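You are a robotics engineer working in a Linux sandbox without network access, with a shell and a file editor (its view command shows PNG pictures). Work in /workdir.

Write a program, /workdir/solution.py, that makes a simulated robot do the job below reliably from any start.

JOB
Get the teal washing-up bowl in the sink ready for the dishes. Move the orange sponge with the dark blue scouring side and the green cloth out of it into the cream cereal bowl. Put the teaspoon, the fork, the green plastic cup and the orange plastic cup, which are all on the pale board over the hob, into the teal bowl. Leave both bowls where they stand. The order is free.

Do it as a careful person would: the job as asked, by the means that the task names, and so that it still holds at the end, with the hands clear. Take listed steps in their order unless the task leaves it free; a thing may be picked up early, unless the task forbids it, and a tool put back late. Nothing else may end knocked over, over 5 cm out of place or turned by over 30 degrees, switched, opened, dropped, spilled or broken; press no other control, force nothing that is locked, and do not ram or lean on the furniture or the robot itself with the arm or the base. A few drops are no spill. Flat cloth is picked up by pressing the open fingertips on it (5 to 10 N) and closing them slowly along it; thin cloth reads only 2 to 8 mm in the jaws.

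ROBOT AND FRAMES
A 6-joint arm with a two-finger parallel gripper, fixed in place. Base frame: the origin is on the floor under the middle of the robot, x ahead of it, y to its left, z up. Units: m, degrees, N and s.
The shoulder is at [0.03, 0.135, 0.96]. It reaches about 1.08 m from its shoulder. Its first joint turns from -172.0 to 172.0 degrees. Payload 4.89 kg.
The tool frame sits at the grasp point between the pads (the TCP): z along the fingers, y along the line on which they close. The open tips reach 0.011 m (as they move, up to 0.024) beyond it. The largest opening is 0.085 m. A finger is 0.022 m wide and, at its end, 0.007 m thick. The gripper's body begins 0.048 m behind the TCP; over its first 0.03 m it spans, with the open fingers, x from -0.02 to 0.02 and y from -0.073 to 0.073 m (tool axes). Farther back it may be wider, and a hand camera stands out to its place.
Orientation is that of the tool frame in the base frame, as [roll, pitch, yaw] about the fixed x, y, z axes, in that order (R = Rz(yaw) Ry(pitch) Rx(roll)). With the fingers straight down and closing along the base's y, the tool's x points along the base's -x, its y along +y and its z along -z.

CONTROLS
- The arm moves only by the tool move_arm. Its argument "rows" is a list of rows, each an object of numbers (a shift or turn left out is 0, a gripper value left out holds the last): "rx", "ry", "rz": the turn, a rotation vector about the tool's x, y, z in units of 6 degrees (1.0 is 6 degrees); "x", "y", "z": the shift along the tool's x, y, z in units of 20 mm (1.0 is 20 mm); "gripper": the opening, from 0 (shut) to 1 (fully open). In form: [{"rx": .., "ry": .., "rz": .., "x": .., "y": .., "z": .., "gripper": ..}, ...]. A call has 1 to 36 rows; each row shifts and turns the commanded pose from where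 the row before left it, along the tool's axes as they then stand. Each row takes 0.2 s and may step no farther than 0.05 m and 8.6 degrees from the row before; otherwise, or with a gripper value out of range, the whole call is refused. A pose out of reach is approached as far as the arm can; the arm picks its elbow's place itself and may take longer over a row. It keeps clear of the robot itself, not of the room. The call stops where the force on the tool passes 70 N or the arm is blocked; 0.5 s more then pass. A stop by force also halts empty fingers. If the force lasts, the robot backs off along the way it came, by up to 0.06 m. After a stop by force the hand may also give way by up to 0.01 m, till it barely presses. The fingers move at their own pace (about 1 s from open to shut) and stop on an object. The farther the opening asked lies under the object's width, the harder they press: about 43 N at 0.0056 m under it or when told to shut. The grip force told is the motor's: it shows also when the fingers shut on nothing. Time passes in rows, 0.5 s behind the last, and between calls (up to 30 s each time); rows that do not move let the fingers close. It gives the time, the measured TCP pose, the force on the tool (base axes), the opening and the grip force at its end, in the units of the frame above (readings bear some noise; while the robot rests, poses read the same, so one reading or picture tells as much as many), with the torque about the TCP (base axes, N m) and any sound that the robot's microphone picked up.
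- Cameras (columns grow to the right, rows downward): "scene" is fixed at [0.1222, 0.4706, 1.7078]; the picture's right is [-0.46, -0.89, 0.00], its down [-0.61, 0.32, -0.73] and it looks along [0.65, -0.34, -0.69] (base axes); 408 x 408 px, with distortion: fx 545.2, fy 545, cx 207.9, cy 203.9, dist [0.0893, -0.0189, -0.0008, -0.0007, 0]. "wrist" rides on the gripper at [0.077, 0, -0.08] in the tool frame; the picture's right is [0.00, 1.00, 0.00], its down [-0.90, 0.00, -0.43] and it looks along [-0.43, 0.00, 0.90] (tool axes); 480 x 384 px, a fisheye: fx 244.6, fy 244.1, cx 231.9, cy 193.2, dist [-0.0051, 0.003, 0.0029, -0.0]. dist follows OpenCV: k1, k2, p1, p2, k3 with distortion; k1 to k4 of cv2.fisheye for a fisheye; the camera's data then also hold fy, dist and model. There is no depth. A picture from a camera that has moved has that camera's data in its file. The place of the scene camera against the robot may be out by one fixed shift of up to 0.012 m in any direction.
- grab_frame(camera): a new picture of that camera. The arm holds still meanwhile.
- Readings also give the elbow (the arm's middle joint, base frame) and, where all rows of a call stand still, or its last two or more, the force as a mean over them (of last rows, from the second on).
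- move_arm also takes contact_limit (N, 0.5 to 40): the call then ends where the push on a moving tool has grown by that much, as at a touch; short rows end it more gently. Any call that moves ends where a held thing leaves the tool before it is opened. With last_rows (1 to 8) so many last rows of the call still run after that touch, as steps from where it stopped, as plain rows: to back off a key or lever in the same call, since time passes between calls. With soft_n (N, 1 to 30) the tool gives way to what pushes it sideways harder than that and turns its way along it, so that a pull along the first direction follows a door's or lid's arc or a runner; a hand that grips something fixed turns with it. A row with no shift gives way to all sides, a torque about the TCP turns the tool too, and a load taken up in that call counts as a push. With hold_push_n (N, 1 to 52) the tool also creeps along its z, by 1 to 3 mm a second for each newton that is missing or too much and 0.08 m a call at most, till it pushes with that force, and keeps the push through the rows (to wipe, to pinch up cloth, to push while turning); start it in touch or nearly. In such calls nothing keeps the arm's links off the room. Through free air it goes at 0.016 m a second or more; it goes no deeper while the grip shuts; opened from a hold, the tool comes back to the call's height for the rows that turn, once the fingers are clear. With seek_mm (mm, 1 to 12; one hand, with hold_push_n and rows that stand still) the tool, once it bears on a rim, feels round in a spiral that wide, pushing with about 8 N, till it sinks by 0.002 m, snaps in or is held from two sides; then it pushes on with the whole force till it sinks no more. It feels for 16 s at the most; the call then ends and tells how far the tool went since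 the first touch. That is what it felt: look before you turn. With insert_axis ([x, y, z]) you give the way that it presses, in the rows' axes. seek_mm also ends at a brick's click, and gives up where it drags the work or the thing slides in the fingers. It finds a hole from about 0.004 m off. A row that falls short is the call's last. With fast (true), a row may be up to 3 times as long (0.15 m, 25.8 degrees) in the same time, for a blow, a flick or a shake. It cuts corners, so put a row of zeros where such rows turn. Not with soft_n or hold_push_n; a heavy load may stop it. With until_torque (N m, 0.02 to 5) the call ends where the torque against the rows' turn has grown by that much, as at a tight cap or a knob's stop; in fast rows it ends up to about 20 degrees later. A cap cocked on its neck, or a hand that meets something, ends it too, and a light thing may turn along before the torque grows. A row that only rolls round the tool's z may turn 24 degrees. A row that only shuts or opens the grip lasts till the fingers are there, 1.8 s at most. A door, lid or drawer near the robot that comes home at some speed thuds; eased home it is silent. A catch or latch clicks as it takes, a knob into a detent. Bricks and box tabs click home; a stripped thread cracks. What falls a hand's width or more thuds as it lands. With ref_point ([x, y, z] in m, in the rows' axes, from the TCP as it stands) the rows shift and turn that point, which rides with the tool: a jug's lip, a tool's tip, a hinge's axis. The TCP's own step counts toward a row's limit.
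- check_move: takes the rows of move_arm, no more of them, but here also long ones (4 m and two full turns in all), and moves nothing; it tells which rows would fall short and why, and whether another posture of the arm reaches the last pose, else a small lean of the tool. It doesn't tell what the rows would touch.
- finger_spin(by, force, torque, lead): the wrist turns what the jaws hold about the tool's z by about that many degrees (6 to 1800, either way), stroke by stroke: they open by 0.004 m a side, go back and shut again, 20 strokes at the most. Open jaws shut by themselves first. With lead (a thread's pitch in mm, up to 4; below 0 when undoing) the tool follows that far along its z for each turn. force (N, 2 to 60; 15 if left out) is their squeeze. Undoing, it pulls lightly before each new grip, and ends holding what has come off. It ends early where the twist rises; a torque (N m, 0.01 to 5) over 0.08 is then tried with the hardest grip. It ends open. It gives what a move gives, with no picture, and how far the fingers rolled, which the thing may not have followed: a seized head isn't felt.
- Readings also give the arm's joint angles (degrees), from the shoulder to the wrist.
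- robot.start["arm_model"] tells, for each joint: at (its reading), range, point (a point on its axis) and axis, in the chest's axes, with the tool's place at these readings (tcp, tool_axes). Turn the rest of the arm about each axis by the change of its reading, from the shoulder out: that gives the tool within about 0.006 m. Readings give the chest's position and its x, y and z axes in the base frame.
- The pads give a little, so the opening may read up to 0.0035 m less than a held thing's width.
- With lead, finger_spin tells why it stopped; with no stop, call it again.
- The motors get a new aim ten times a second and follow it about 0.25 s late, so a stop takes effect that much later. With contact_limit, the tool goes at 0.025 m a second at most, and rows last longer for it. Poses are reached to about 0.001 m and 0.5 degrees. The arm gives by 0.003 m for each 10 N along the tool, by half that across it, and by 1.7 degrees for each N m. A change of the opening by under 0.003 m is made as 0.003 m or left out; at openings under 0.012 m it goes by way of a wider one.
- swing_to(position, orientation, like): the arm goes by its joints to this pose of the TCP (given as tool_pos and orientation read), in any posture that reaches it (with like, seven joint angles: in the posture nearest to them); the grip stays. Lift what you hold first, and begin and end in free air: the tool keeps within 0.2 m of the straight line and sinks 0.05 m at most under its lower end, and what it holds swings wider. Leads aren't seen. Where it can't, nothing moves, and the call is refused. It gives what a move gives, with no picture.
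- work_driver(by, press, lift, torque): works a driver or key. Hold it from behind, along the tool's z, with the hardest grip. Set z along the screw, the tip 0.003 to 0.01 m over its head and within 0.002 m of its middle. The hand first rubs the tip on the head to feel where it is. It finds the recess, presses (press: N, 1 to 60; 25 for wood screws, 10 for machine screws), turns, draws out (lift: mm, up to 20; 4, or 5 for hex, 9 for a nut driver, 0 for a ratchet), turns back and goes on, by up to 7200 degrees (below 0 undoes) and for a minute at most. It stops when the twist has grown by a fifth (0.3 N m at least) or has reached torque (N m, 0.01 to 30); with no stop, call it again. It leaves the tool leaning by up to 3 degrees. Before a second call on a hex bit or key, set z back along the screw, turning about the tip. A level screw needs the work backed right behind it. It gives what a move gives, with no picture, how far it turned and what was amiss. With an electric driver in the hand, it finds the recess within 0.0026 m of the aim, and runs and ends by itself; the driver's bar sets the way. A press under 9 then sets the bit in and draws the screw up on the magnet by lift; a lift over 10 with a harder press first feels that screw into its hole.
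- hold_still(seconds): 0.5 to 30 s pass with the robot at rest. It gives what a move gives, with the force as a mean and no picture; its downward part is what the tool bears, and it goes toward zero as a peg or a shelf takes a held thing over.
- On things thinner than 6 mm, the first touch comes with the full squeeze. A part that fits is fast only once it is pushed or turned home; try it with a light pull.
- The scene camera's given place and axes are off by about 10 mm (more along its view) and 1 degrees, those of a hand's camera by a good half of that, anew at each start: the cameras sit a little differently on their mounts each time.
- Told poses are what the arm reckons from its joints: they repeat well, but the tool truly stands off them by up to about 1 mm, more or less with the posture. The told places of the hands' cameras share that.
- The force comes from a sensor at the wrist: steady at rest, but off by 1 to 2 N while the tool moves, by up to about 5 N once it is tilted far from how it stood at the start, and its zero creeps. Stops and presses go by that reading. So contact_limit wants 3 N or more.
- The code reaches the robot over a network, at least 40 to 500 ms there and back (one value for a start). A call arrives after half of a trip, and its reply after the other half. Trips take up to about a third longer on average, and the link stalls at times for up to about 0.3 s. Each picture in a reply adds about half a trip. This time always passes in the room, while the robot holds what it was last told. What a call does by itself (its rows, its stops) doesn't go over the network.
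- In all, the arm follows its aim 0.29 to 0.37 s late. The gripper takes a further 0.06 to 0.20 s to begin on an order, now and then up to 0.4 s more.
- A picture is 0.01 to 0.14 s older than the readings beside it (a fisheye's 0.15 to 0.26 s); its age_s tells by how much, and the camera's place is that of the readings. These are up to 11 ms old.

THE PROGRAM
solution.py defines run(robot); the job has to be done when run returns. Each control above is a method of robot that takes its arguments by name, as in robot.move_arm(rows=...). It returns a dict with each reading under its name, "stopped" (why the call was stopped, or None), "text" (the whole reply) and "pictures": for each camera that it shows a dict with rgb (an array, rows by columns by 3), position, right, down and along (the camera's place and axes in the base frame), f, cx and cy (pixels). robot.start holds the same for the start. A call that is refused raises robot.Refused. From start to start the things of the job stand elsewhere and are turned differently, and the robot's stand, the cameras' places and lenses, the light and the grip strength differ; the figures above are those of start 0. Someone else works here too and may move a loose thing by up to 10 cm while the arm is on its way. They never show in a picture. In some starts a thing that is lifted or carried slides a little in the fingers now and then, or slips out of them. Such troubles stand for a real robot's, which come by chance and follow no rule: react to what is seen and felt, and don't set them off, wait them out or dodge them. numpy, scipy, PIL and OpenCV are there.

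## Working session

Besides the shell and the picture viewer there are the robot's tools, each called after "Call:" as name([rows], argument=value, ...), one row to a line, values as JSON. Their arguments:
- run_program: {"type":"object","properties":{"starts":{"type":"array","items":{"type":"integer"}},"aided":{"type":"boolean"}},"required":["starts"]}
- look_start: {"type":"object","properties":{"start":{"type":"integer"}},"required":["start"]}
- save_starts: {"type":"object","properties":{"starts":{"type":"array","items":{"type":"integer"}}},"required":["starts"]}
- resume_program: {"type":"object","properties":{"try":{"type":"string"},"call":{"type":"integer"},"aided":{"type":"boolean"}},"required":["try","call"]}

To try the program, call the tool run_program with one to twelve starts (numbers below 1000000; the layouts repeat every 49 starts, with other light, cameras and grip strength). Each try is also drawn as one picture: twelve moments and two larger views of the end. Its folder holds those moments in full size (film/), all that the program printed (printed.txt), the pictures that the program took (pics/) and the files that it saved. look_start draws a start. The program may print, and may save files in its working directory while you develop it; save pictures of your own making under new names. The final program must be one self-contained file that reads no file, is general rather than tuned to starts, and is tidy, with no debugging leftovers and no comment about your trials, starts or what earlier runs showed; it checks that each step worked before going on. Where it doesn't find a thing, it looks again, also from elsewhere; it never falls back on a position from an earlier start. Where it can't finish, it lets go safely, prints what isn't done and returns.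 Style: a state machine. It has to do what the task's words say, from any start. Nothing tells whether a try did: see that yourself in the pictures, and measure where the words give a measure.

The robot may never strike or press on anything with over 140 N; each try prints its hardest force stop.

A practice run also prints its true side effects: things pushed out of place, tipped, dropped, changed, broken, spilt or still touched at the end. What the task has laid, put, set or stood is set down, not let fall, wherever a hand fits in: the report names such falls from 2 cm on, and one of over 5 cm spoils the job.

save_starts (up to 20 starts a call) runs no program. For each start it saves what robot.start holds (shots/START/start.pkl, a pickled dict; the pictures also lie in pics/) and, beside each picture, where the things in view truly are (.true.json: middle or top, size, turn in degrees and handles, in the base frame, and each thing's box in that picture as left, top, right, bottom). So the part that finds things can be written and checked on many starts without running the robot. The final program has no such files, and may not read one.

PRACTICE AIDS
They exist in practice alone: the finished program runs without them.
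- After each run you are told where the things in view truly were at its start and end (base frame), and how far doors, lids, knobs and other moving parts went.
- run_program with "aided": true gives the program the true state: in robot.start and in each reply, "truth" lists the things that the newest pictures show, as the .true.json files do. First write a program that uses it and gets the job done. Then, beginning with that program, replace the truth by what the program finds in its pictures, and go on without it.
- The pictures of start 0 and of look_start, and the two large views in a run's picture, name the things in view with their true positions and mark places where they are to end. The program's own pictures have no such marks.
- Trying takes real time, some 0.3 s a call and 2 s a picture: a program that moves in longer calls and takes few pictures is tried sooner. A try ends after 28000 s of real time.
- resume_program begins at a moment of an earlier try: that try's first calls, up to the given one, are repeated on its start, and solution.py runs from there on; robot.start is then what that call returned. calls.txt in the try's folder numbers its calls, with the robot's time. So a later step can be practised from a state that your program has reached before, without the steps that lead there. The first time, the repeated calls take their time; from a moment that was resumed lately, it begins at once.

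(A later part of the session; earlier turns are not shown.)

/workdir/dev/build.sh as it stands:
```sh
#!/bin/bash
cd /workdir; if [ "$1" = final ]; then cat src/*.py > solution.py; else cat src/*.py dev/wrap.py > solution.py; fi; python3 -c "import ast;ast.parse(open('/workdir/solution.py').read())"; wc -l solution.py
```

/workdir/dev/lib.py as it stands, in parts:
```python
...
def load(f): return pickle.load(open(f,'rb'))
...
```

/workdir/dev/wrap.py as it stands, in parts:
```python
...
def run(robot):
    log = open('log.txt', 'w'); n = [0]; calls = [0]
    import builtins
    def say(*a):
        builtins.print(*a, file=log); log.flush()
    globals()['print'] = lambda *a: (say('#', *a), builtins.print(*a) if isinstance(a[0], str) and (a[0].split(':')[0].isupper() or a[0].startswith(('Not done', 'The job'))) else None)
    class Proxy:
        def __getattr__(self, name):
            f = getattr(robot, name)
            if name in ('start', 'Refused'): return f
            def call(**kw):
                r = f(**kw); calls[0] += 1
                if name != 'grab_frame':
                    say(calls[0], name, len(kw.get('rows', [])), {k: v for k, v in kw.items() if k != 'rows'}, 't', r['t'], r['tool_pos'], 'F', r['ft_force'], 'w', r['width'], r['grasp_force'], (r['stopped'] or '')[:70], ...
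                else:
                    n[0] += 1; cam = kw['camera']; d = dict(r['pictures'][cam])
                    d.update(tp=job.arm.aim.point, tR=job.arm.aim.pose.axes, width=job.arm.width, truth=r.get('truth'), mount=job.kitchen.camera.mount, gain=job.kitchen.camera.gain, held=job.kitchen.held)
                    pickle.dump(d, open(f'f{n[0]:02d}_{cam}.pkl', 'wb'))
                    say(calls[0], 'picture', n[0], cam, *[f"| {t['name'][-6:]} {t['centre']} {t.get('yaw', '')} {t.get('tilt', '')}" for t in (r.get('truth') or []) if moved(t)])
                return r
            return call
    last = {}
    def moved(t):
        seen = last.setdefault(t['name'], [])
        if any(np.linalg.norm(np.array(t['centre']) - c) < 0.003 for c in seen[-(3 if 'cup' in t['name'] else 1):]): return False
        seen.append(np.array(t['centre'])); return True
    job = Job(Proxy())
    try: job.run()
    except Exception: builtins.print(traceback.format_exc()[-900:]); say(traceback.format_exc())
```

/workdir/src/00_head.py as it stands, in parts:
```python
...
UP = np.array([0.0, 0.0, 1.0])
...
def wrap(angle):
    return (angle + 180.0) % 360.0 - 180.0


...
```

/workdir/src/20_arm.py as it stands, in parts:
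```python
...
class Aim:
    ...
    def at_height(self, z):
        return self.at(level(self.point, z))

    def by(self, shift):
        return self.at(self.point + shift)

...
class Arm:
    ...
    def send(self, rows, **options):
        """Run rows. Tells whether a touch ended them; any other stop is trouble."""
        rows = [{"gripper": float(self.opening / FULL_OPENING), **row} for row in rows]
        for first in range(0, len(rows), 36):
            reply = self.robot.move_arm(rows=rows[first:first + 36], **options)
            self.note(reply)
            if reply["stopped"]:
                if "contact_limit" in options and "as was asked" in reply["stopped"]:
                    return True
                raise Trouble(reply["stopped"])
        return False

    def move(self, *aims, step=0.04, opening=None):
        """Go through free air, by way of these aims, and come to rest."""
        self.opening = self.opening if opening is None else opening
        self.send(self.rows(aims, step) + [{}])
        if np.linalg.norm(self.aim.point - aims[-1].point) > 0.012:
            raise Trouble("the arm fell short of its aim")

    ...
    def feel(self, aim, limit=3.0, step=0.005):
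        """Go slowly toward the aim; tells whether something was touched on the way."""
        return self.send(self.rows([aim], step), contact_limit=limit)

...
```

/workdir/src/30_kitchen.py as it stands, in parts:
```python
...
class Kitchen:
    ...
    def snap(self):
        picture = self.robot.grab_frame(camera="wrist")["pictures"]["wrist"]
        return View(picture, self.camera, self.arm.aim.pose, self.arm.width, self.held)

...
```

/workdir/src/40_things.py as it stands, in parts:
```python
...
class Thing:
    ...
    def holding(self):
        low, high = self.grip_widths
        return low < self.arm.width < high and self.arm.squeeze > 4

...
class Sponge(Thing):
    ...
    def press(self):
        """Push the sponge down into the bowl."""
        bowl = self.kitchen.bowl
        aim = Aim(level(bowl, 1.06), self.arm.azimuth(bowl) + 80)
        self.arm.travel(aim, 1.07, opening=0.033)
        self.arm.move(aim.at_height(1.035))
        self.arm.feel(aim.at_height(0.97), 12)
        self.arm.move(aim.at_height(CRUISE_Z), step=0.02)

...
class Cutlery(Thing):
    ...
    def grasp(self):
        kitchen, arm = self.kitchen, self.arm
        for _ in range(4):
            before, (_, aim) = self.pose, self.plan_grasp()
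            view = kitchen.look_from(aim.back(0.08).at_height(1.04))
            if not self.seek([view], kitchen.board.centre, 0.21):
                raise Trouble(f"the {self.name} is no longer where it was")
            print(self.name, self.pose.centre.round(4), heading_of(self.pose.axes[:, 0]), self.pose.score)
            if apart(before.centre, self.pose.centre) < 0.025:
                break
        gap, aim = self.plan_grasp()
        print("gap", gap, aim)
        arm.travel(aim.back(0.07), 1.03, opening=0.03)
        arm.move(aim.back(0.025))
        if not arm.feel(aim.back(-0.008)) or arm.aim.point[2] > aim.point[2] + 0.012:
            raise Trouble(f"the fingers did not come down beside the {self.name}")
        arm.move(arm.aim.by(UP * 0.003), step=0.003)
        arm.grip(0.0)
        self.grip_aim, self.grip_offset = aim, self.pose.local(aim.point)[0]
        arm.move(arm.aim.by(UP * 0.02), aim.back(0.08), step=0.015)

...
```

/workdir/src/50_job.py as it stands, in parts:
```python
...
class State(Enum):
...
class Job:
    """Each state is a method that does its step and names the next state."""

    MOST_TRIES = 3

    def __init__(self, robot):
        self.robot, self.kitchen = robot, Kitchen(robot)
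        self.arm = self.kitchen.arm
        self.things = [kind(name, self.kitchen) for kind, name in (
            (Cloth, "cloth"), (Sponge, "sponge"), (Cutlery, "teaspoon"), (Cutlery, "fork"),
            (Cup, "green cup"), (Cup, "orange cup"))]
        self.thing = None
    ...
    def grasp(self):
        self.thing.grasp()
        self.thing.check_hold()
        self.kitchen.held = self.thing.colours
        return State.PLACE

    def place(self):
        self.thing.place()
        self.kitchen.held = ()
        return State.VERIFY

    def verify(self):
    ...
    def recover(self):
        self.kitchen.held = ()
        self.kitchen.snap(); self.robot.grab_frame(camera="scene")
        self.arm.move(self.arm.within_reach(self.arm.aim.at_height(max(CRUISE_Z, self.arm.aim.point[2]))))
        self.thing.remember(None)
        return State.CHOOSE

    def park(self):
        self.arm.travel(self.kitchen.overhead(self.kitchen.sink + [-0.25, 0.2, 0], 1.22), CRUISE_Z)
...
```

```bash
cd /workdir; cut -c1-230 runs/016_start0/log.txt | sed 's/move_arm //; s/np.float64//g; s/array//g'
```

```text
1 3 {} t 1.4 [0.3333, 0.1581, 1.2206] F [0.2, 0.1, 0.0] w 0.0851 0.0  
2 12 {} t 4.7 [0.6551, 0.1576, 1.1595] F [-0.3, -0.6, -0.3] w 0.0851 0.0  
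3 picture 1 wrist | sponge [0.845, -0.229, 0.819]   | l bowl [0.736, 0.152, 0.946] 0.0 0 |  cloth [0.824, -0.138, 0.792]   | aspoon [0.682, 0.306, 0.919] -158.0 0 | p bowl [0.816, -0.161, 0.824] -87.0 0 | fork [0.762, 0.408, 0.923
4 picture 2 wrist
5 14 {} t 8.8 [0.6554, 0.0681, 1.161] F [-0.2, 0.1, -0.6] w 0.0851 0.0  
6 picture 3 wrist | g leaf [1.079, 0.0, 1.091]  
7 14 {} t 12.7 [0.7048, 0.3072, 1.1406] F [-0.4, 0.0, 1.0] w 0.0851 0.0  
8 picture 4 wrist | l ring [0.73, 0.575, 0.887]   | k plug [0.74, 0.575, 0.884] -90.0 0
9 8 {} t 15.3 [0.6811, 0.1162, 1.1398] F [-0.6, 0.5, 0.7] w 0.0851 0.1  
10 picture 5 wrist
11 10 {} t 18.4 [0.7291, -0.1398, 1.0794] F [-1.3, 0.1, 1.3] w 0.0851 0.1  
12 picture 6 wrist |  spout [0.99, -0.216, 0.982]   | le cap [0.722, -0.295, 0.795] 80.0 90 | ot tap [1.0, -0.167, 0.876]   | bottle [0.82, -0.313, 0.795] 80.0 90 | ld tap [1.0, -0.269, 0.877]   |  hinge [1.023, -0.217, 0.879]   |
# [-0.0021  0.0081 -0.013   0.0068  0.0043  0.0011] {'basin': ([ 0.8134, -0.1615,  0.    ]), 'bowl': ([0.7353, 0.1505, 0.    ]), 'orange cup': ([0.8673, 0.1619, 0.962 ]), 'green cup': ([0.8353, 0.3127, 0.962 ])
# Moving the cloth.
13 4 {} t 22.3 [0.7471, -0.1491, 1.0795] F [-2.0, 0.0, 1.2] w 0.0851 0.1  
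14 picture 7 wrist
15 8 {} t 25.7 [0.7846, -0.149, 1.0041] F [-0.2, 0.1, 0.6] w 0.0605 0.0  
16 5 {} t 27.5 [0.814, -0.1495, 0.8637] F [-0.1, 0.0, 0.9] w 0.0605 0.1  
17 19 {'contact_limit': 4} t 31.1 [0.8149, -0.1486, 0.8044] F [0.0, 0.0, 2.6] w 0.0605 0.4 stopped in row 15: the force on the tool changed by as much as was ask 
18 3 {'hold_push_n': 7} t 32.5 [0.815, -0.1485, 0.8029] F [-0.3, 0.1, 6.0] w 0.0607 1.2  
19 12 {'hold_push_n': 7} t 42.5 [0.8148, -0.1483, 0.8063] F [0.8, -0.8, 7.1] w 0.0064 16.8  
20 2 {} t 43.7 [0.8146, -0.1482, 0.8063] F [0.4, -0.7, 6.8] w 0.0064 16.4  
21 12 {} t 46.9 [0.7748, -0.148, 1.0] F [0.1, 0.0, -0.4] w 0.006 15.7  
22 22 {} t 52.1 [0.6582, 0.1012, 1.1813] F [0.7, -0.5, -0.5] w 0.0048 43.2  
23 picture 8 wrist |  cloth [0.657, 0.099, 1.097]  
24 6 {} t 54.4 [0.7365, 0.1501, 1.16] F [-0.4, -0.3, -0.1] w 0.0048 42.7  
25 24 {} t 60.0 [0.7354, 0.1495, 0.9853] F [-0.3, -0.1, 0.5] w 0.0044 43.0  
26 9 {'contact_limit': 6} t 62.2 [0.7356, 0.1498, 0.9661] F [-0.1, 0.2, 3.3] w 0.0044 42.7 stopped in row 7: the force on the tool changed by as much as was aske 
27 2 {} t 63.8 [0.7356, 0.1498, 0.9653] F [0.0, -0.2, 2.0] w 0.026 0.1  
28 7 {} t 66.0 [0.7358, 0.1495, 1.0691] F [0.5, -0.1, -0.7] w 0.0265 0.1  
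29 16 {} t 70.0 [0.703, 0.1379, 1.1] F [0.0, 0.1, 0.7] w 0.0851 0.0  
30 picture 9 wrist |  cloth [0.737, 0.149, 0.955]  
# Moving the sponge.
31 36 {} t 78.3 [0.7741, -0.1613, 0.9983] F [0.0, -0.1, 0.8] w 0.0851 0.0  
32 1 {} t 79.3 [0.774, -0.1612, 0.9985] F [-0.3, -0.2, 0.6] w 0.0851 0.1  
33 picture 10 wrist
34 15 {} t 83.4 [0.7849, -0.1709, 0.9999] F [0.1, -0.1, 0.8] w 0.0851 0.0  
35 picture 11 wrist
# sponge [ 0.8419 -0.2303  0.8229] [ 0.8469 -0.2433  0.8615] -69 20 1.0
36 8 {} t 86.3 [0.8479, -0.2459, 0.9081] F [0.0, -0.2, 0.6] w 0.0 30.8  
37 6 {'contact_limit': 3.0} t 88.3 [0.8473, -0.2455, 0.8799] F [-0.1, -0.3, 2.3] w 0.0 31.1  
38 8 {} t 90.7 [0.8355, -0.2151, 0.8803] F [0.0, -0.6, 2.2] w 0.0 31.6  
39 7 {} t 92.9 [0.8359, -0.2152, 0.899] F [-0.1, -0.3, -0.2] w 0.0 31.0  
40 3 {} t 94.3 [0.8254, -0.2194, 0.9786] F [0.3, -0.2, -0.4] w 0.0 31.2  
41 15 {} t 98.1 [0.7747, -0.1607, 1.0003] F [0.0, -0.1, 1.4] w 0.0849 0.0  
42 picture 12 wrist | sponge [0.84, -0.216, 0.82]  
43 14 {} t 102.0 [0.7846, -0.1707, 1.0] F [-0.5, -0.2, 0.7] w 0.0849 0.1  
44 picture 13 wrist
# sponge [ 0.8381 -0.2176  0.8216] [ 0.8386 -0.2189  0.8626] -67 2 0.984375
45 8 {} t 104.9 [0.8382, -0.2193, 0.8944] F [-0.2, 0.2, 0.8] w 0.0499 0.0  
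46 7 {'contact_limit': 4} t 107.1 [0.839, -0.2191, 0.8601] F [0.0, 0.1, 0.5] w 0.0499 0.1  
47 1 {} t 108.5 [0.839, -0.219, 0.8602] F [-0.4, -0.3, 0.7] w 0.0248 2.8  
48 1 {} t 110.1 [0.8389, -0.219, 0.8605] F [0.0, -0.1, 0.9] w 0.012 14.0  
49 10 {} t 112.9 [0.7848, -0.1612, 0.9995] F [0.2, -0.4, 0.3] w 0.0115 13.7  
50 17 {} t 117.1 [0.735, 0.1246, 1.1095] F [1.4, 1.7, -0.2] w 0.0115 13.9  
51 picture 14 wrist | sponge [0.732, 0.155, 1.082]  
52 5 {} t 119.3 [0.7393, 0.1263, 1.0401] F [1.1, 1.5, 0.2] w 0.0115 13.9  
53 12 {'contact_limit': 4} t 122.4 [0.7392, 0.1242, 0.9924] F [0.7, 0.3, 1.9] w 0.0115 14.3 stopped in row 12: the force on the tool changed by as much as was ask 
54 5 {} t 124.2 [0.7397, 0.133, 1.0006] F [1.3, 1.3, -0.2] w 0.0357 0.2  
55 6 {} t 126.2 [0.7393, 0.0963, 1.0342] F [1.4, 1.6, -0.6] w 0.0357 0.1  
56 21 {} t 131.3 [0.7393, 0.1519, 1.0604] F [0.1, -0.4, 0.1] w 0.0329 0.0  
57 2 {} t 132.5 [0.7392, 0.1516, 1.0347] F [0.1, -0.1, 0.3] w 0.0329 0.1  
58 13 {'contact_limit': 12} t 135.6 [0.7405, 0.1505, 0.9918] F [0.3, -1.8, 7.8] w 0.0329 0.9 stopped in row 12: the force on the tool changed by as much as was ask 
59 6 {} t 137.6 [0.7386, 0.153, 1.0768] F [0.6, -0.1, -0.5] w 0.0329 0.0  
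60 36 {} t 146.4 [0.7055, 0.0845, 1.1194] F [-0.5, 0.0, 0.7] w 0.0851 0.2  
61 3 {} t 147.8 [0.7047, 0.0825, 1.1202] F [-0.8, 0.1, 0.5] w 0.0851 0.0  
62 picture 15 wrist | sponge [0.735, 0.149, 0.984]   |  cloth [0.737, 0.154, 0.948]  
63 6 {} t 150.1 [0.6868, 0.1865, 1.1204] F [-0.3, -0.3, 0.9] w 0.0851 0.0  
64 picture 16 wrist
# sponge in bowl [-0.005 -0.001  0.991] 75.63988971452679 0.9316239316239316
# Moving the teaspoon.
65 30 {} t 157.8 [0.6852, 0.306, 1.0398] F [0.2, -0.1, 0.5] w 0.0851 0.0  
66 picture 17 wrist
# teaspoon [0.6809 0.304  0.919 ] -158.00000000004204 0.5287479
# gap 0.03164675778799973 Aim(point=([0.6855838 , 0.30586691, 0.935     ]), spin=21.999999999957964, lean=0, toward=26.080916966425406)
67 4 {} t 161.7 [0.6856, 0.3062, 1.0051] F [0.1, -0.4, 0.7] w 0.0299 0.0  
68 3 {} t 163.1 [0.6859, 0.3057, 0.9599] F [-0.3, -0.4, 0.6] w 0.0299 0.1  
69 7 {'contact_limit': 3.0} t 165.3 [0.686, 0.3057, 0.9355] F [-0.1, 0.0, 1.0] w 0.0299 0.2 stopped in row 7: the force on the tool changed by as much as was aske 
70 3 {} t 166.7 [0.6859, 0.3057, 0.9387] F [0.0, -0.3, -0.1] w 0.0299 0.2  
71 1 {} t 168.3 [0.6859, 0.3057, 0.9387] F [0.3, 0.0, 0.0] w 0.0069 41.4  
72 7 {} t 170.5 [0.6852, 0.3062, 1.0153] F [0.1, 0.0, -0.9] w 0.0069 41.4  
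73 26 {} t 176.6 [0.786, -0.1659, 1.0199] F [0.1, -0.3, -0.2] w 0.0069 41.3  
74 picture 18 wrist | aspoon [0.786, -0.163, 1.0] 99.0 2
75 9 {} t 179.7 [0.816, -0.1678, 0.8391] F [-0.2, -0.1, -0.3] w 0.0069 41.4  
76 10 {'contact_limit': 3.0} t 182.4 [0.8165, -0.168, 0.8007] F [0.2, -0.2, 0.6] w 0.0069 42.1 stopped in row 10: the force on the tool changed by as much as was ask 
77 1 {} t 183.8 [0.8165, -0.168, 0.8007] F [0.3, 0.0, 0.8] w 0.026 0.2  
78 10 {} t 186.6 [0.7859, -0.1679, 1.0001] F [-0.2, 0.1, -0.3] w 0.026 0.1  
79 21 {} t 191.9 [0.7495, -0.1496, 1.0801] F [-1.1, -0.2, 1.5] w 0.0849 0.0  
80 picture 19 wrist | aspoon [0.816, -0.165, 0.781] 99.0 5
# teaspoon in basin [ 0.002 -0.004  0.784] 0.6551185
# Moving the fork.
81 36 {} t 200.7 [0.7615, 0.2399, 1.0792] F [-0.2, -0.7, 0.0] w 0.0849 0.1  
82 18 {} t 205.1 [0.7668, 0.4064, 1.0386] F [0.0, 0.1, 0.0] w 0.0849 0.1  
83 picture 20 wrist |  brush [0.75, 0.78, 0.9] -87.0 0 | h rack [0.965, 0.75, 0.943] -90.0 0
# fork [0.7619 0.4075 0.919 ] -175.00000000000904 0.5563727
# gap 0.022290640865361963 Aim(point=([0.76692886, 0.40792965, 0.935     ]), spin=-175.00000000000904, lean=0, toward=30.13340520470325)
84 4 {} t 208.2 [0.7666, 0.4079, 1.0044] F [0.1, -0.3, 0.1] w 0.0299 0.1  
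85 3 {} t 209.6 [0.7665, 0.4081, 0.9604] F [0.5, -0.3, 0.1] w 0.0299 0.1  
86 7 {'contact_limit': 3.0} t 211.7 [0.7666, 0.4079, 0.9356] F [0.5, -0.2, 1.1] w 0.0299 0.1 stopped in row 7: the force on the tool changed by as much as was aske 
87 3 {} t 213.1 [0.7674, 0.4075, 0.9385] F [-0.2, -0.3, -0.3] w 0.0299 0.1  
88 1 {} t 214.7 [0.7674, 0.4075, 0.9384] F [0.0, 0.0, -0.4] w 0.008 43.2  
89 7 {} t 216.6 [0.7669, 0.4077, 1.0151] F [-0.3, -0.3, -0.5] w 0.0 33.8 stopped in row 7: the held thing left the tool; the commanded pose is  
# GRASP: stopped in row 7: the held thing left the tool; the commanded pose is now the measured one
90 picture 21 wrist | fork [0.78, 0.409, 0.923] -174.0 0
91 picture 22 scene
92 3 {} t 218.5 [0.7666, 0.4077, 1.08] F [0.0, -0.1, -0.4] w 0.0 34.1  
# Moving the fork.
93 36 {} t 227.5 [0.7176, 0.2058, 1.1247] F [-0.2, 0.3, 0.7] w 0.0849 0.1  
94 14 {} t 231.1 [0.7002, 0.137, 1.1398] F [-0.3, 0.1, 1.0] w 0.0849 0.1  
95 picture 23 wrist
96 8 {} t 233.8 [0.7236, 0.318, 1.1404] F [0.1, 0.0, 1.1] w 0.0849 0.0  
97 picture 24 wrist
98 7 {} t 236.2 [0.5847, 0.287, 1.1405] F [0.1, 0.4, 1.1] w 0.0849 0.0  
99 picture 25 wrist
100 26 {} t 243.0 [0.7758, 0.4151, 1.0394] F [-0.1, 0.1, 0.7] w 0.0849 0.0  
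101 picture 26 wrist
# fork [0.7814 0.409  0.919 ] -173.00000000001103 0.443283
# gap 0.018023418470412014 Aim(point=([0.78641061, 0.40960322, 0.935     ]), spin=6.999999999988972, lean=8, toward=-30.453397974733438)
102 4 {} t 246.1 [0.7791, 0.4145, 1.0047] F [-0.2, -0.4, 0.2] w 0.0299 0.2  
103 3 {} t 247.5 [0.7833, 0.4115, 0.9603] F [-0.1, -0.5, 0.7] w 0.0299 0.1  
104 7 {'contact_limit': 3.0} t 249.6 [0.7861, 0.4098, 0.9384] F [-0.2, -0.2, 1.0] w 0.0299 0.1 stopped in row 7: the force on the tool changed by as much as was aske 
105 3 {} t 251.0 [0.7859, 0.4102, 0.9411] F [-0.3, -0.4, 0.4] w 0.0299 0.0  
106 1 {} t 252.6 [0.7859, 0.4102, 0.9411] F [-0.6, -0.3, 0.4] w 0.008 42.4  
107 7 {} t 254.8 [0.7774, 0.4154, 1.0148] F [-0.1, -0.4, -0.5] w 0.008 42.4  
108 29 {} t 256.4 [0.7762, 0.4154, 1.1154] F [-0.3, -0.7, -0.3] w 0.0 33.5 stopped in row 4: the held thing left the tool; the commanded pose is  
# PLACE: stopped in row 4: the held thing left the tool; the commanded pose is now the measured one
109 picture 27 wrist | fork [0.8, 0.42, 0.923] -153.0 0
110 picture 28 scene
111 2 {} t 258.1 [0.7762, 0.4153, 1.1155] F [-0.2, -0.4, 0.0] w 0.0 33.5  
# Moving the fork.
112 27 {} t 265.5 [0.7002, 0.1359, 1.1396] F [-0.7, -0.1, 1.0] w 0.0851 0.1  
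113 picture 29 wrist
114 8 {} t 268.2 [0.7229, 0.3184, 1.1408] F [0.2, 0.0, 0.5] w 0.0851 0.0  
115 picture 30 wrist
116 7 {} t 270.6 [0.5848, 0.2865, 1.1393] F [0.1, 0.6, 0.9] w 0.0851 0.0  
117 picture 31 wrist
118 29 {} t 278.0 [0.7991, 0.427, 1.0405] F [-0.5, -0.4, 0.6] w 0.0851 0.0  
119 picture 32 wrist
# fork [0.8009 0.4195 0.919 ] -153.000000000055 0.44351858
# gap 0.017985562561800207 Aim(point=([0.80540292, 0.42176383, 0.935     ]), spin=26.999999999945004, lean=8, toward=-30.485806301014517)
120 4 {} t 281.1 [0.7968, 0.4259, 1.004] F [-0.3, -0.1, 0.5] w 0.0299 0.1  
121 3 {} t 282.5 [0.8025, 0.4234, 0.9602] F [-0.3, -0.1, 0.9] w 0.0299 0.0  
122 7 {'contact_limit': 3.0} t 284.5 [0.805, 0.422, 0.9385] F [-0.4, -0.3, 1.4] w 0.0299 0.0 stopped in row 7: the force on the tool changed by as much as was aske 
123 3 {} t 285.9 [0.8053, 0.4219, 0.9416] F [-0.1, -0.3, 0.4] w 0.0299 0.1  
124 1 {} t 287.5 [0.8053, 0.4218, 0.9417] F [0.0, -0.2, 0.7] w 0.008 43.0  
125 7 {} t 289.8 [0.795, 0.4274, 1.0142] F [0.4, -0.4, -0.8] w 0.008 42.4  
126 29 {} t 296.5 [0.7859, -0.1652, 1.0209] F [0.4, -0.4, -0.3] w 0.008 42.8  
127 picture 33 wrist | fork [0.782, -0.16, 1.002] 99.0 0
128 8 {} t 299.4 [0.8169, -0.1682, 0.8705] F [0.4, -0.2, -0.3] w 0.008 42.7  
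129 16 {'contact_limit': 3.0} t 301.9 [0.816, -0.1683, 0.8353] F [0.8, 0.0, -0.1] w 0.008 43.0 stopped in row 9: the force on the tool changed by as much as was aske 
130 1 {} t 303.3 [0.816, -0.1683, 0.8354] F [0.5, 0.0, 0.1] w 0.0255 0.0  
131 9 {} t 305.9 [0.7863, -0.1675, 1.0] F [0.3, -0.3, -0.7] w 0.0255 0.0  
132 22 {} t 311.1 [0.7502, -0.1503, 1.0803] F [-0.1, -0.4, 1.4] w 0.0851 0.1  
133 picture 34 wrist | aspoon [0.817, -0.168, 0.781] 100.0 5 | p bowl [0.817, -0.164, 0.824] -87.0 0 | fork [0.813, -0.163, 0.816] 100.0 11
# fork in basin [-0.004 -0.001  0.818] 0.5388776
# Moving the green cup.
134 15 {} t 315.5 [0.8125, 0.2999, 1.0647] F [-0.5, 0.1, 1.1] w 0.0851 0.1  
135 picture 35 wrist
# green cup [0.8356 0.3125 0.962 ]
# gap 0.045534604322838595 Aim(point=([0.83562339, 0.31253282, 0.99      ]), spin=-150.0571184480472, lean=25, toward=29.942881551952816)
136 3 {} t 317.3 [0.814, 0.2998, 1.0441] F [-0.4, 0.2, 1.3] w 0.0851 0.1  
137 12 {'contact_limit': 4} t 320.5 [0.8358, 0.3131, 0.9895] F [-0.2, 0.1, 1.3] w 0.0851 0.0  
138 1 {} t 321.9 [0.8358, 0.3131, 0.9898] F [-0.4, -0.3, 1.5] w 0.0729 11.6  
139 1 {} t 323.3 [0.8358, 0.313, 0.9899] F [-0.4, -0.1, 1.5] w 0.0731 41.2  
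140 5 {} t 325.1 [0.8153, 0.3124, 1.0304] F [0.1, 0.2, 0.3] w 0.0731 41.1  
141 24 {} t 331.0 [0.7562, -0.1545, 1.0502] F [-0.9, 0.0, 0.6] w 0.0731 41.2  
142 picture 36 wrist | ic cup [0.758, -0.155, 1.022] 62.0 1
143 11 {} t 334.7 [0.8623, -0.1555, 0.9016] F [-0.5, -0.2, 1.1] w 0.0731 40.9  
144 12 {'contact_limit': 3.0} t 337.9 [0.863, -0.1556, 0.8518] F [-0.4, 0.0, 1.9] w 0.0731 41.8 stopped in row 12: the force on the tool changed by as much as was ask 
# stand Aim(point=([ 0.86262103, -0.15549999,  0.852     ]), spin=-184.27478336866633, lean=25, toward=-4.274783368666327) [ 0.863  -0.1556  0.8518]
145 1 {} t 339.2 [0.863, -0.1556, 0.8518] F [-0.9, -0.1, 1.3] w 0.0851 0.0  
146 11 {} t 342.3 [0.8372, -0.1534, 0.9759] F [-1.0, -0.4, 1.1] w 0.0851 0.1  
147 8 {} t 344.7 [0.7479, -0.1516, 1.0796] F [-0.4, -0.2, 0.6] w 0.0851 0.0  
148 picture 37 wrist | ic cup [0.865, -0.156, 0.824] 62.0 0
# Moving the orange cup.
149 11 {} t 348.1 [0.8445, 0.1533, 1.0648] F [-0.2, -0.2, 1.1] w 0.0851 0.1  
150 picture 38 wrist | ic cup [0.869, 0.163, 0.962] 78.0 0
# orange cup [0.8666 0.1613 0.962 ]
# gap 0.039497682893788494 Aim(point=([0.86658205, 0.16127328, 0.99      ]), spin=-160.6984789623043, lean=25, toward=19.301521037695707)
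151 3 {} t 349.8 [0.842, 0.1528, 1.0449] F [-0.5, 0.1, 1.3] w 0.0851 0.0  
152 13 {'contact_limit': 4} t 353.3 [0.8669, 0.1615, 0.9891] F [-0.1, -0.1, 1.1] w 0.0851 0.1  
153 1 {} t 355.5 [0.8669, 0.1614, 0.9893] F [-0.5, -0.5, 1.0] w 0.072 8.0  
154 1 {} t 356.9 [0.8669, 0.1614, 0.9894] F [-0.6, -0.1, 1.3] w 0.0725 39.8  
155 5 {} t 358.7 [0.8464, 0.1613, 1.0298] F [-0.2, -0.1, 0.2] w 0.0725 40.4  
156 19 {} t 363.5 [0.7539, -0.1545, 1.0495] F [-0.8, 0.1, 1.1] w 0.0725 40.8  
157 picture 39 wrist
158 9 {} t 366.6 [0.7656, -0.1723, 0.9023] F [-0.7, -0.1, 0.9] w 0.0725 40.5  
159 12 {'contact_limit': 3.0} t 369.8 [0.7666, -0.1733, 0.8514] F [-1.2, -0.2, 1.8] w 0.0725 40.3 stopped in row 12: the force on the tool changed by as much as was ask 
# stand Aim(point=([ 0.76642156, -0.17288671,  0.852     ]), spin=-167.2966315387278, lean=25, toward=12.7033684612722) [ 0.7666 -0.1733  0.8514]
160 1 {} t 371.2 [0.7666, -0.1735, 0.8514] F [-0.7, -0.2, 1.5] w 0.0849 0.1  
161 11 {} t 374.2 [0.7413, -0.1787, 0.9761] F [-0.6, 0.0, 0.6] w 0.0849 0.2  
162 8 {} t 376.6 [0.7489, -0.1525, 1.0796] F [-0.9, -0.4, 1.3] w 0.0849 0.1  
163 picture 40 wrist | ic cup [0.769, -0.173, 0.824] 71.0 0
164 11 {} t 380.0 [0.5281, 0.0318, 1.2193] F [-0.4, -0.2, 1.2] w 0.0849 0.1  
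# The job is done.
```

View /workdir/runs/016_start0/film.png

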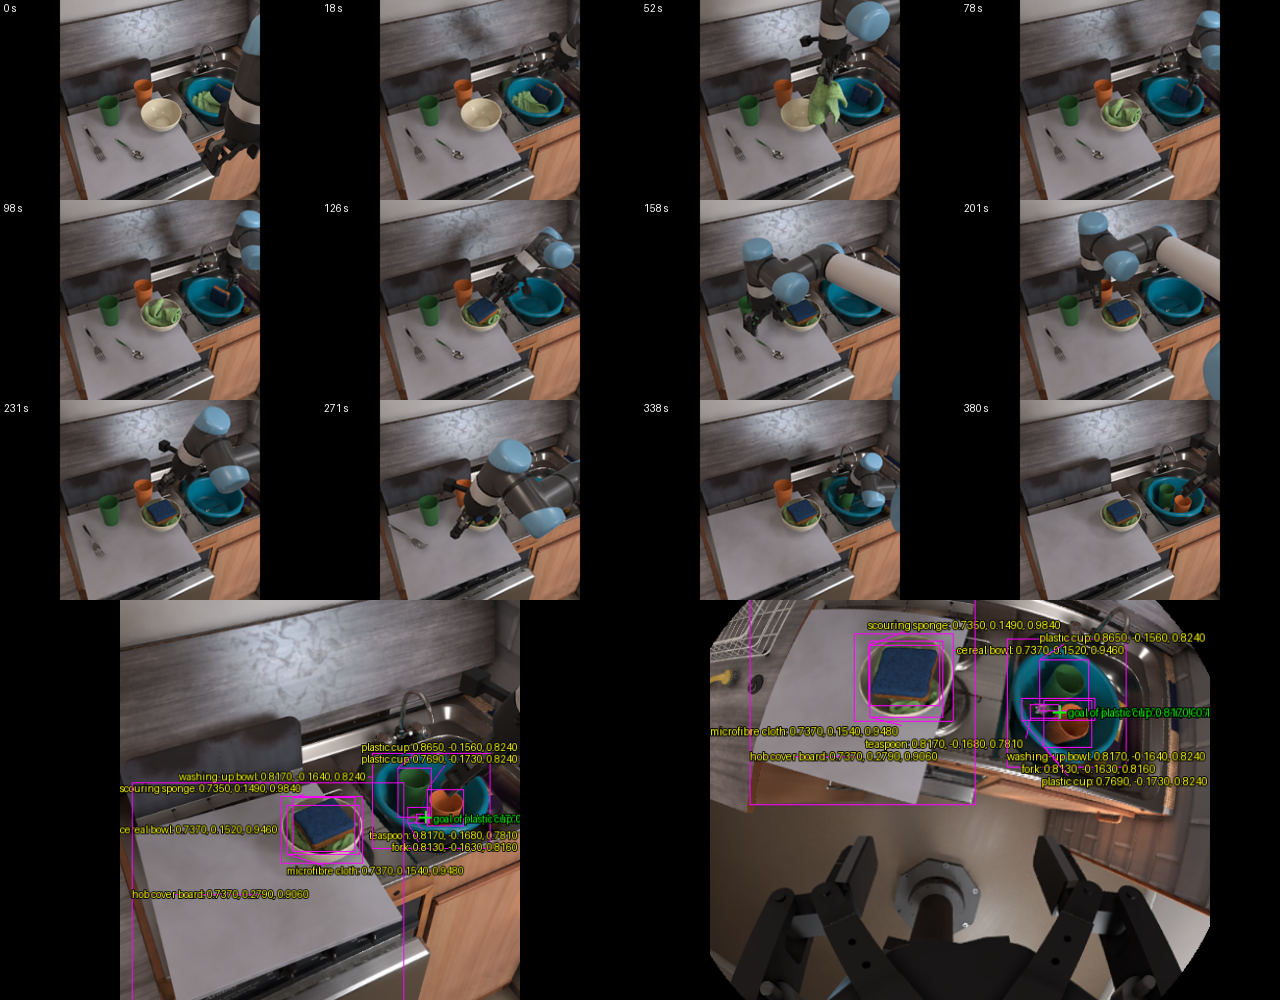

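```bash
cd /workdir; ls -l --time-style=full-iso runs/016_start0/ | awk '{print $7,$9}' | sort | cut -c1-8,19- | tr '\n' ';'; echo; for d in runs/014_start*; do ls -l --time-style=full-iso $d/printed.txt $d/start.pkl| awk '{print $7,$9}' | cut -c1-8,19- | tr '\n' ' '; echo; done; tail -3 runs/016_start0/calls.txt; cat runs/016_start0/printed.txt
```

```text
 ;00:00:00 calls.txt;00:00:00 film.png;01:58:12 solution.py;01:58:20 f01_wrist.pkl;01:58:21 f02_wrist.pkl;01:58:26 f03_wrist.pkl;01:58:32 f04_wrist.pkl;01:58:35 f05_wrist.pkl;01:58:40 f06_wrist.pkl;01:58:47 f07_wrist.pkl;02:03:46 f08_wrist.pkl;02:06:36 f09_wrist.pkl;02:06:45 f10_wrist.pkl;02:06:52 f11_wrist.pkl;02:07:16 f12_wrist.pkl;02:07:20 f13_wrist.pkl;02:07:50 f14_wrist.pkl;02:10:13 f15_wrist.pkl;02:10:16 f16_wrist.pkl;02:10:23 f17_wrist.pkl;02:10:56 f18_wrist.pkl;02:11:14 f19_wrist.pkl;02:11:26 f20_wrist.pkl;02:11:42 f21_wrist.pkl;02:11:43 f22_scene.pkl;02:11:56 f23_wrist.pkl;02:11:59 f24_wrist.pkl;02:12:02 f25_wrist.pkl;02:12:09 f26_wrist.pkl;02:12:25 f27_wrist.pkl;02:12:26 f28_scene.pkl;02:12:36 f29_wrist.pkl;02:12:40 f30_wrist.pkl;02:12:44 f31_wrist.pkl;02:12:54 f32_wrist.pkl;02:13:21 f33_wrist.pkl;02:13:41 f34_wrist.pkl;02:13:47 f35_wrist.pkl;02:14:07 f36_wrist.pkl;02:14:27 f37_wrist.pkl;02:14:31 f38_wrist.pkl;02:14:54 f39_wrist.pkl;02:15:11 pics;02:15:11 f40_wrist.pkl;02:15:14 log.txt;02:15:14 printed.txt;02:15:50 film;
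01:13:54 runs/014_start0/printed.txt 01:13:54 runs/014_start0/start.pkl 
01:15:50 runs/014_start11/printed.txt 01:15:51 runs/014_start11/start.pkl 
01:15:52 runs/014_start13/printed.txt 01:15:53 runs/014_start13/start.pkl 
01:15:51 runs/014_start14/printed.txt 01:15:51 runs/014_start14/start.pkl 
01:14:58 runs/014_start20/printed.txt 01:14:58 runs/014_start20/start.pkl 
01:15:51 runs/014_start22/printed.txt 01:15:51 runs/014_start22/start.pkl 
01:13:56 runs/014_start31/printed.txt 01:13:56 runs/014_start31/start.pkl 
01:14:54 runs/014_start40/printed.txt 01:14:55 runs/014_start40/start.pkl 
01:14:55 runs/014_start44/printed.txt 01:14:55 runs/014_start44/start.pkl 
01:14:54 runs/014_start48/printed.txt 01:14:55 runs/014_start48/start.pkl 
01:13:55 runs/014_start6/printed.txt 01:13:56 runs/014_start6/start.pkl 
01:13:55 runs/014_start9/printed.txt 01:13:55 runs/014_start9/start.pkl 
162 376.6 s move_arm
163 376.8 s grab_frame
164 380.0 s move_arm
GRASP: stopped in row 7: the held thing left the tool; the commanded pose is now the measured one
PLACE: stopped in row 4: the held thing left the tool; the commanded pose is now the measured one
The job is done.
```

```bash
cd /workdir; ls runs/016_start0/film start0/pics; cat start0/pics/000_scene.true.json 2>/dev/null | head -c 1500; python3 -c "
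import json;d=json.load(open('shots/0/pics/000_scene.true.json'));print({k:v for k,v in d.items() if k!='things'})
import cv2
a=cv2.imread('start0/pics/000_scene.png');print(a.shape);cv2.imwrite('viz/s.png',cv2.resize(a,None,fx=2,fy=2,interpolation=cv2.INTER_CUBIC))"
```

```text
runs/016_start0/film:
00_0s.png
01_18s.png
02_52s.png
03_78s.png
04_98s.png
05_126s.png
06_158s.png
07_201s.png
08_231s.png
09_271s.png
10_338s.png
11_380s.png

start0/pics:
000_scene.json
000_scene.png
000_wrist.json
000_wrist.png
{'time_s': 0.0}
(408, 408, 3)
```

View /workdir/viz/s.png

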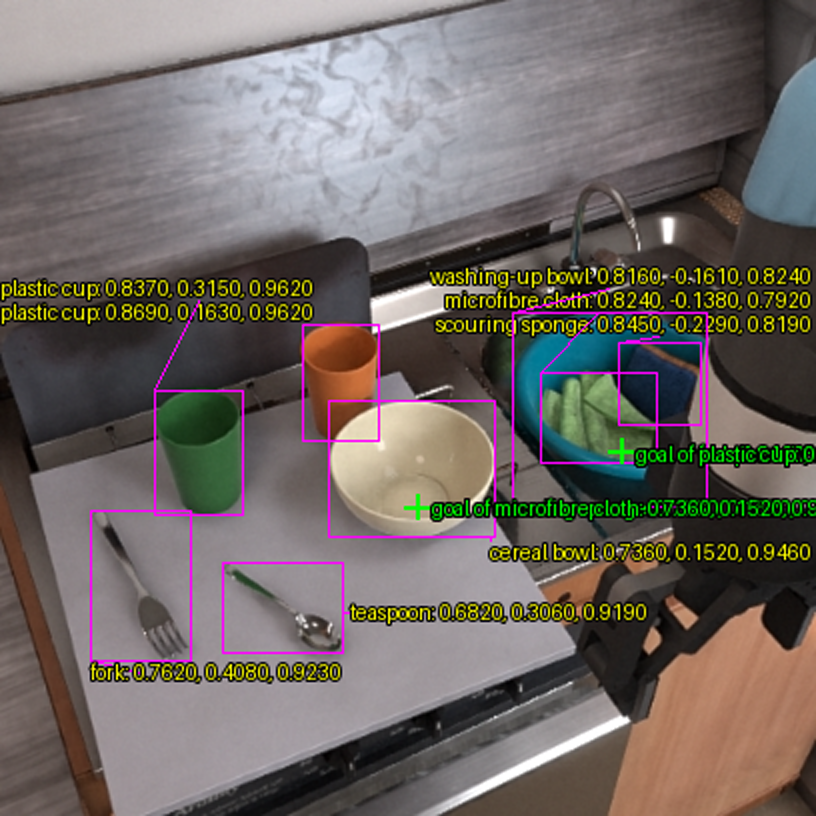

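```bash
cd /workdir; python3 - <<'E'
s=open('src/50_job.py').read()
s=s.replace("MOST_TRIES = 3","MOST_TRIES = 4")
s=s.replace('''        self.kitchen.held = ()
        self.kitchen.snap(); self.robot.grab_frame(camera="scene")
''','''        self.kitchen.snap(); self.robot.grab_frame(camera="scene")
        if self.kitchen.held != () and self.thing.holding() and self.tries[self.thing.name] < self.MOST_TRIES:
            self.tries[self.thing.name] += 1
            return State.PLACE
        self.kitchen.held = ()
''')
s=s.replace("self.kitchen.held = self.thing.colours","self.kitchen.held = self.thing.colours or None")
open('src/50_job.py','w').write(s)
s=open('src/40_things.py').read()
s=s.replace("arm.move(arm.aim.by(UP * 0.003), step=0.003)\n","arm.move(arm.aim.by(UP * 0.002), step=0.003)\n")
s=s.replace('''        self.arm.feel(aim.at_height(0.97), 12)
''','''        self.arm.feel(aim.at_height(0.96), 25)
''')
open('src/40_things.py','w').write(s)
s=open('dev/wrap.py').read()
s=s.replace("if moved(t)])","if t['name'] in NAMES and moved(t)])").replace("    last = {}\n","    last = {}; NAMES = ('scouring sponge', 'cereal bowl', 'microfibre cloth', 'teaspoon', 'washing-up bowl', 'fork', 'plastic cup')\n")
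s=s.replace("builtins.print(*a) if isinstance","builtins.print(str(a[0])[:70]) if isinstance")
open('dev/wrap.py','w').write(s)
E
dev/build.sh
```

```text
1353 solution.py
```

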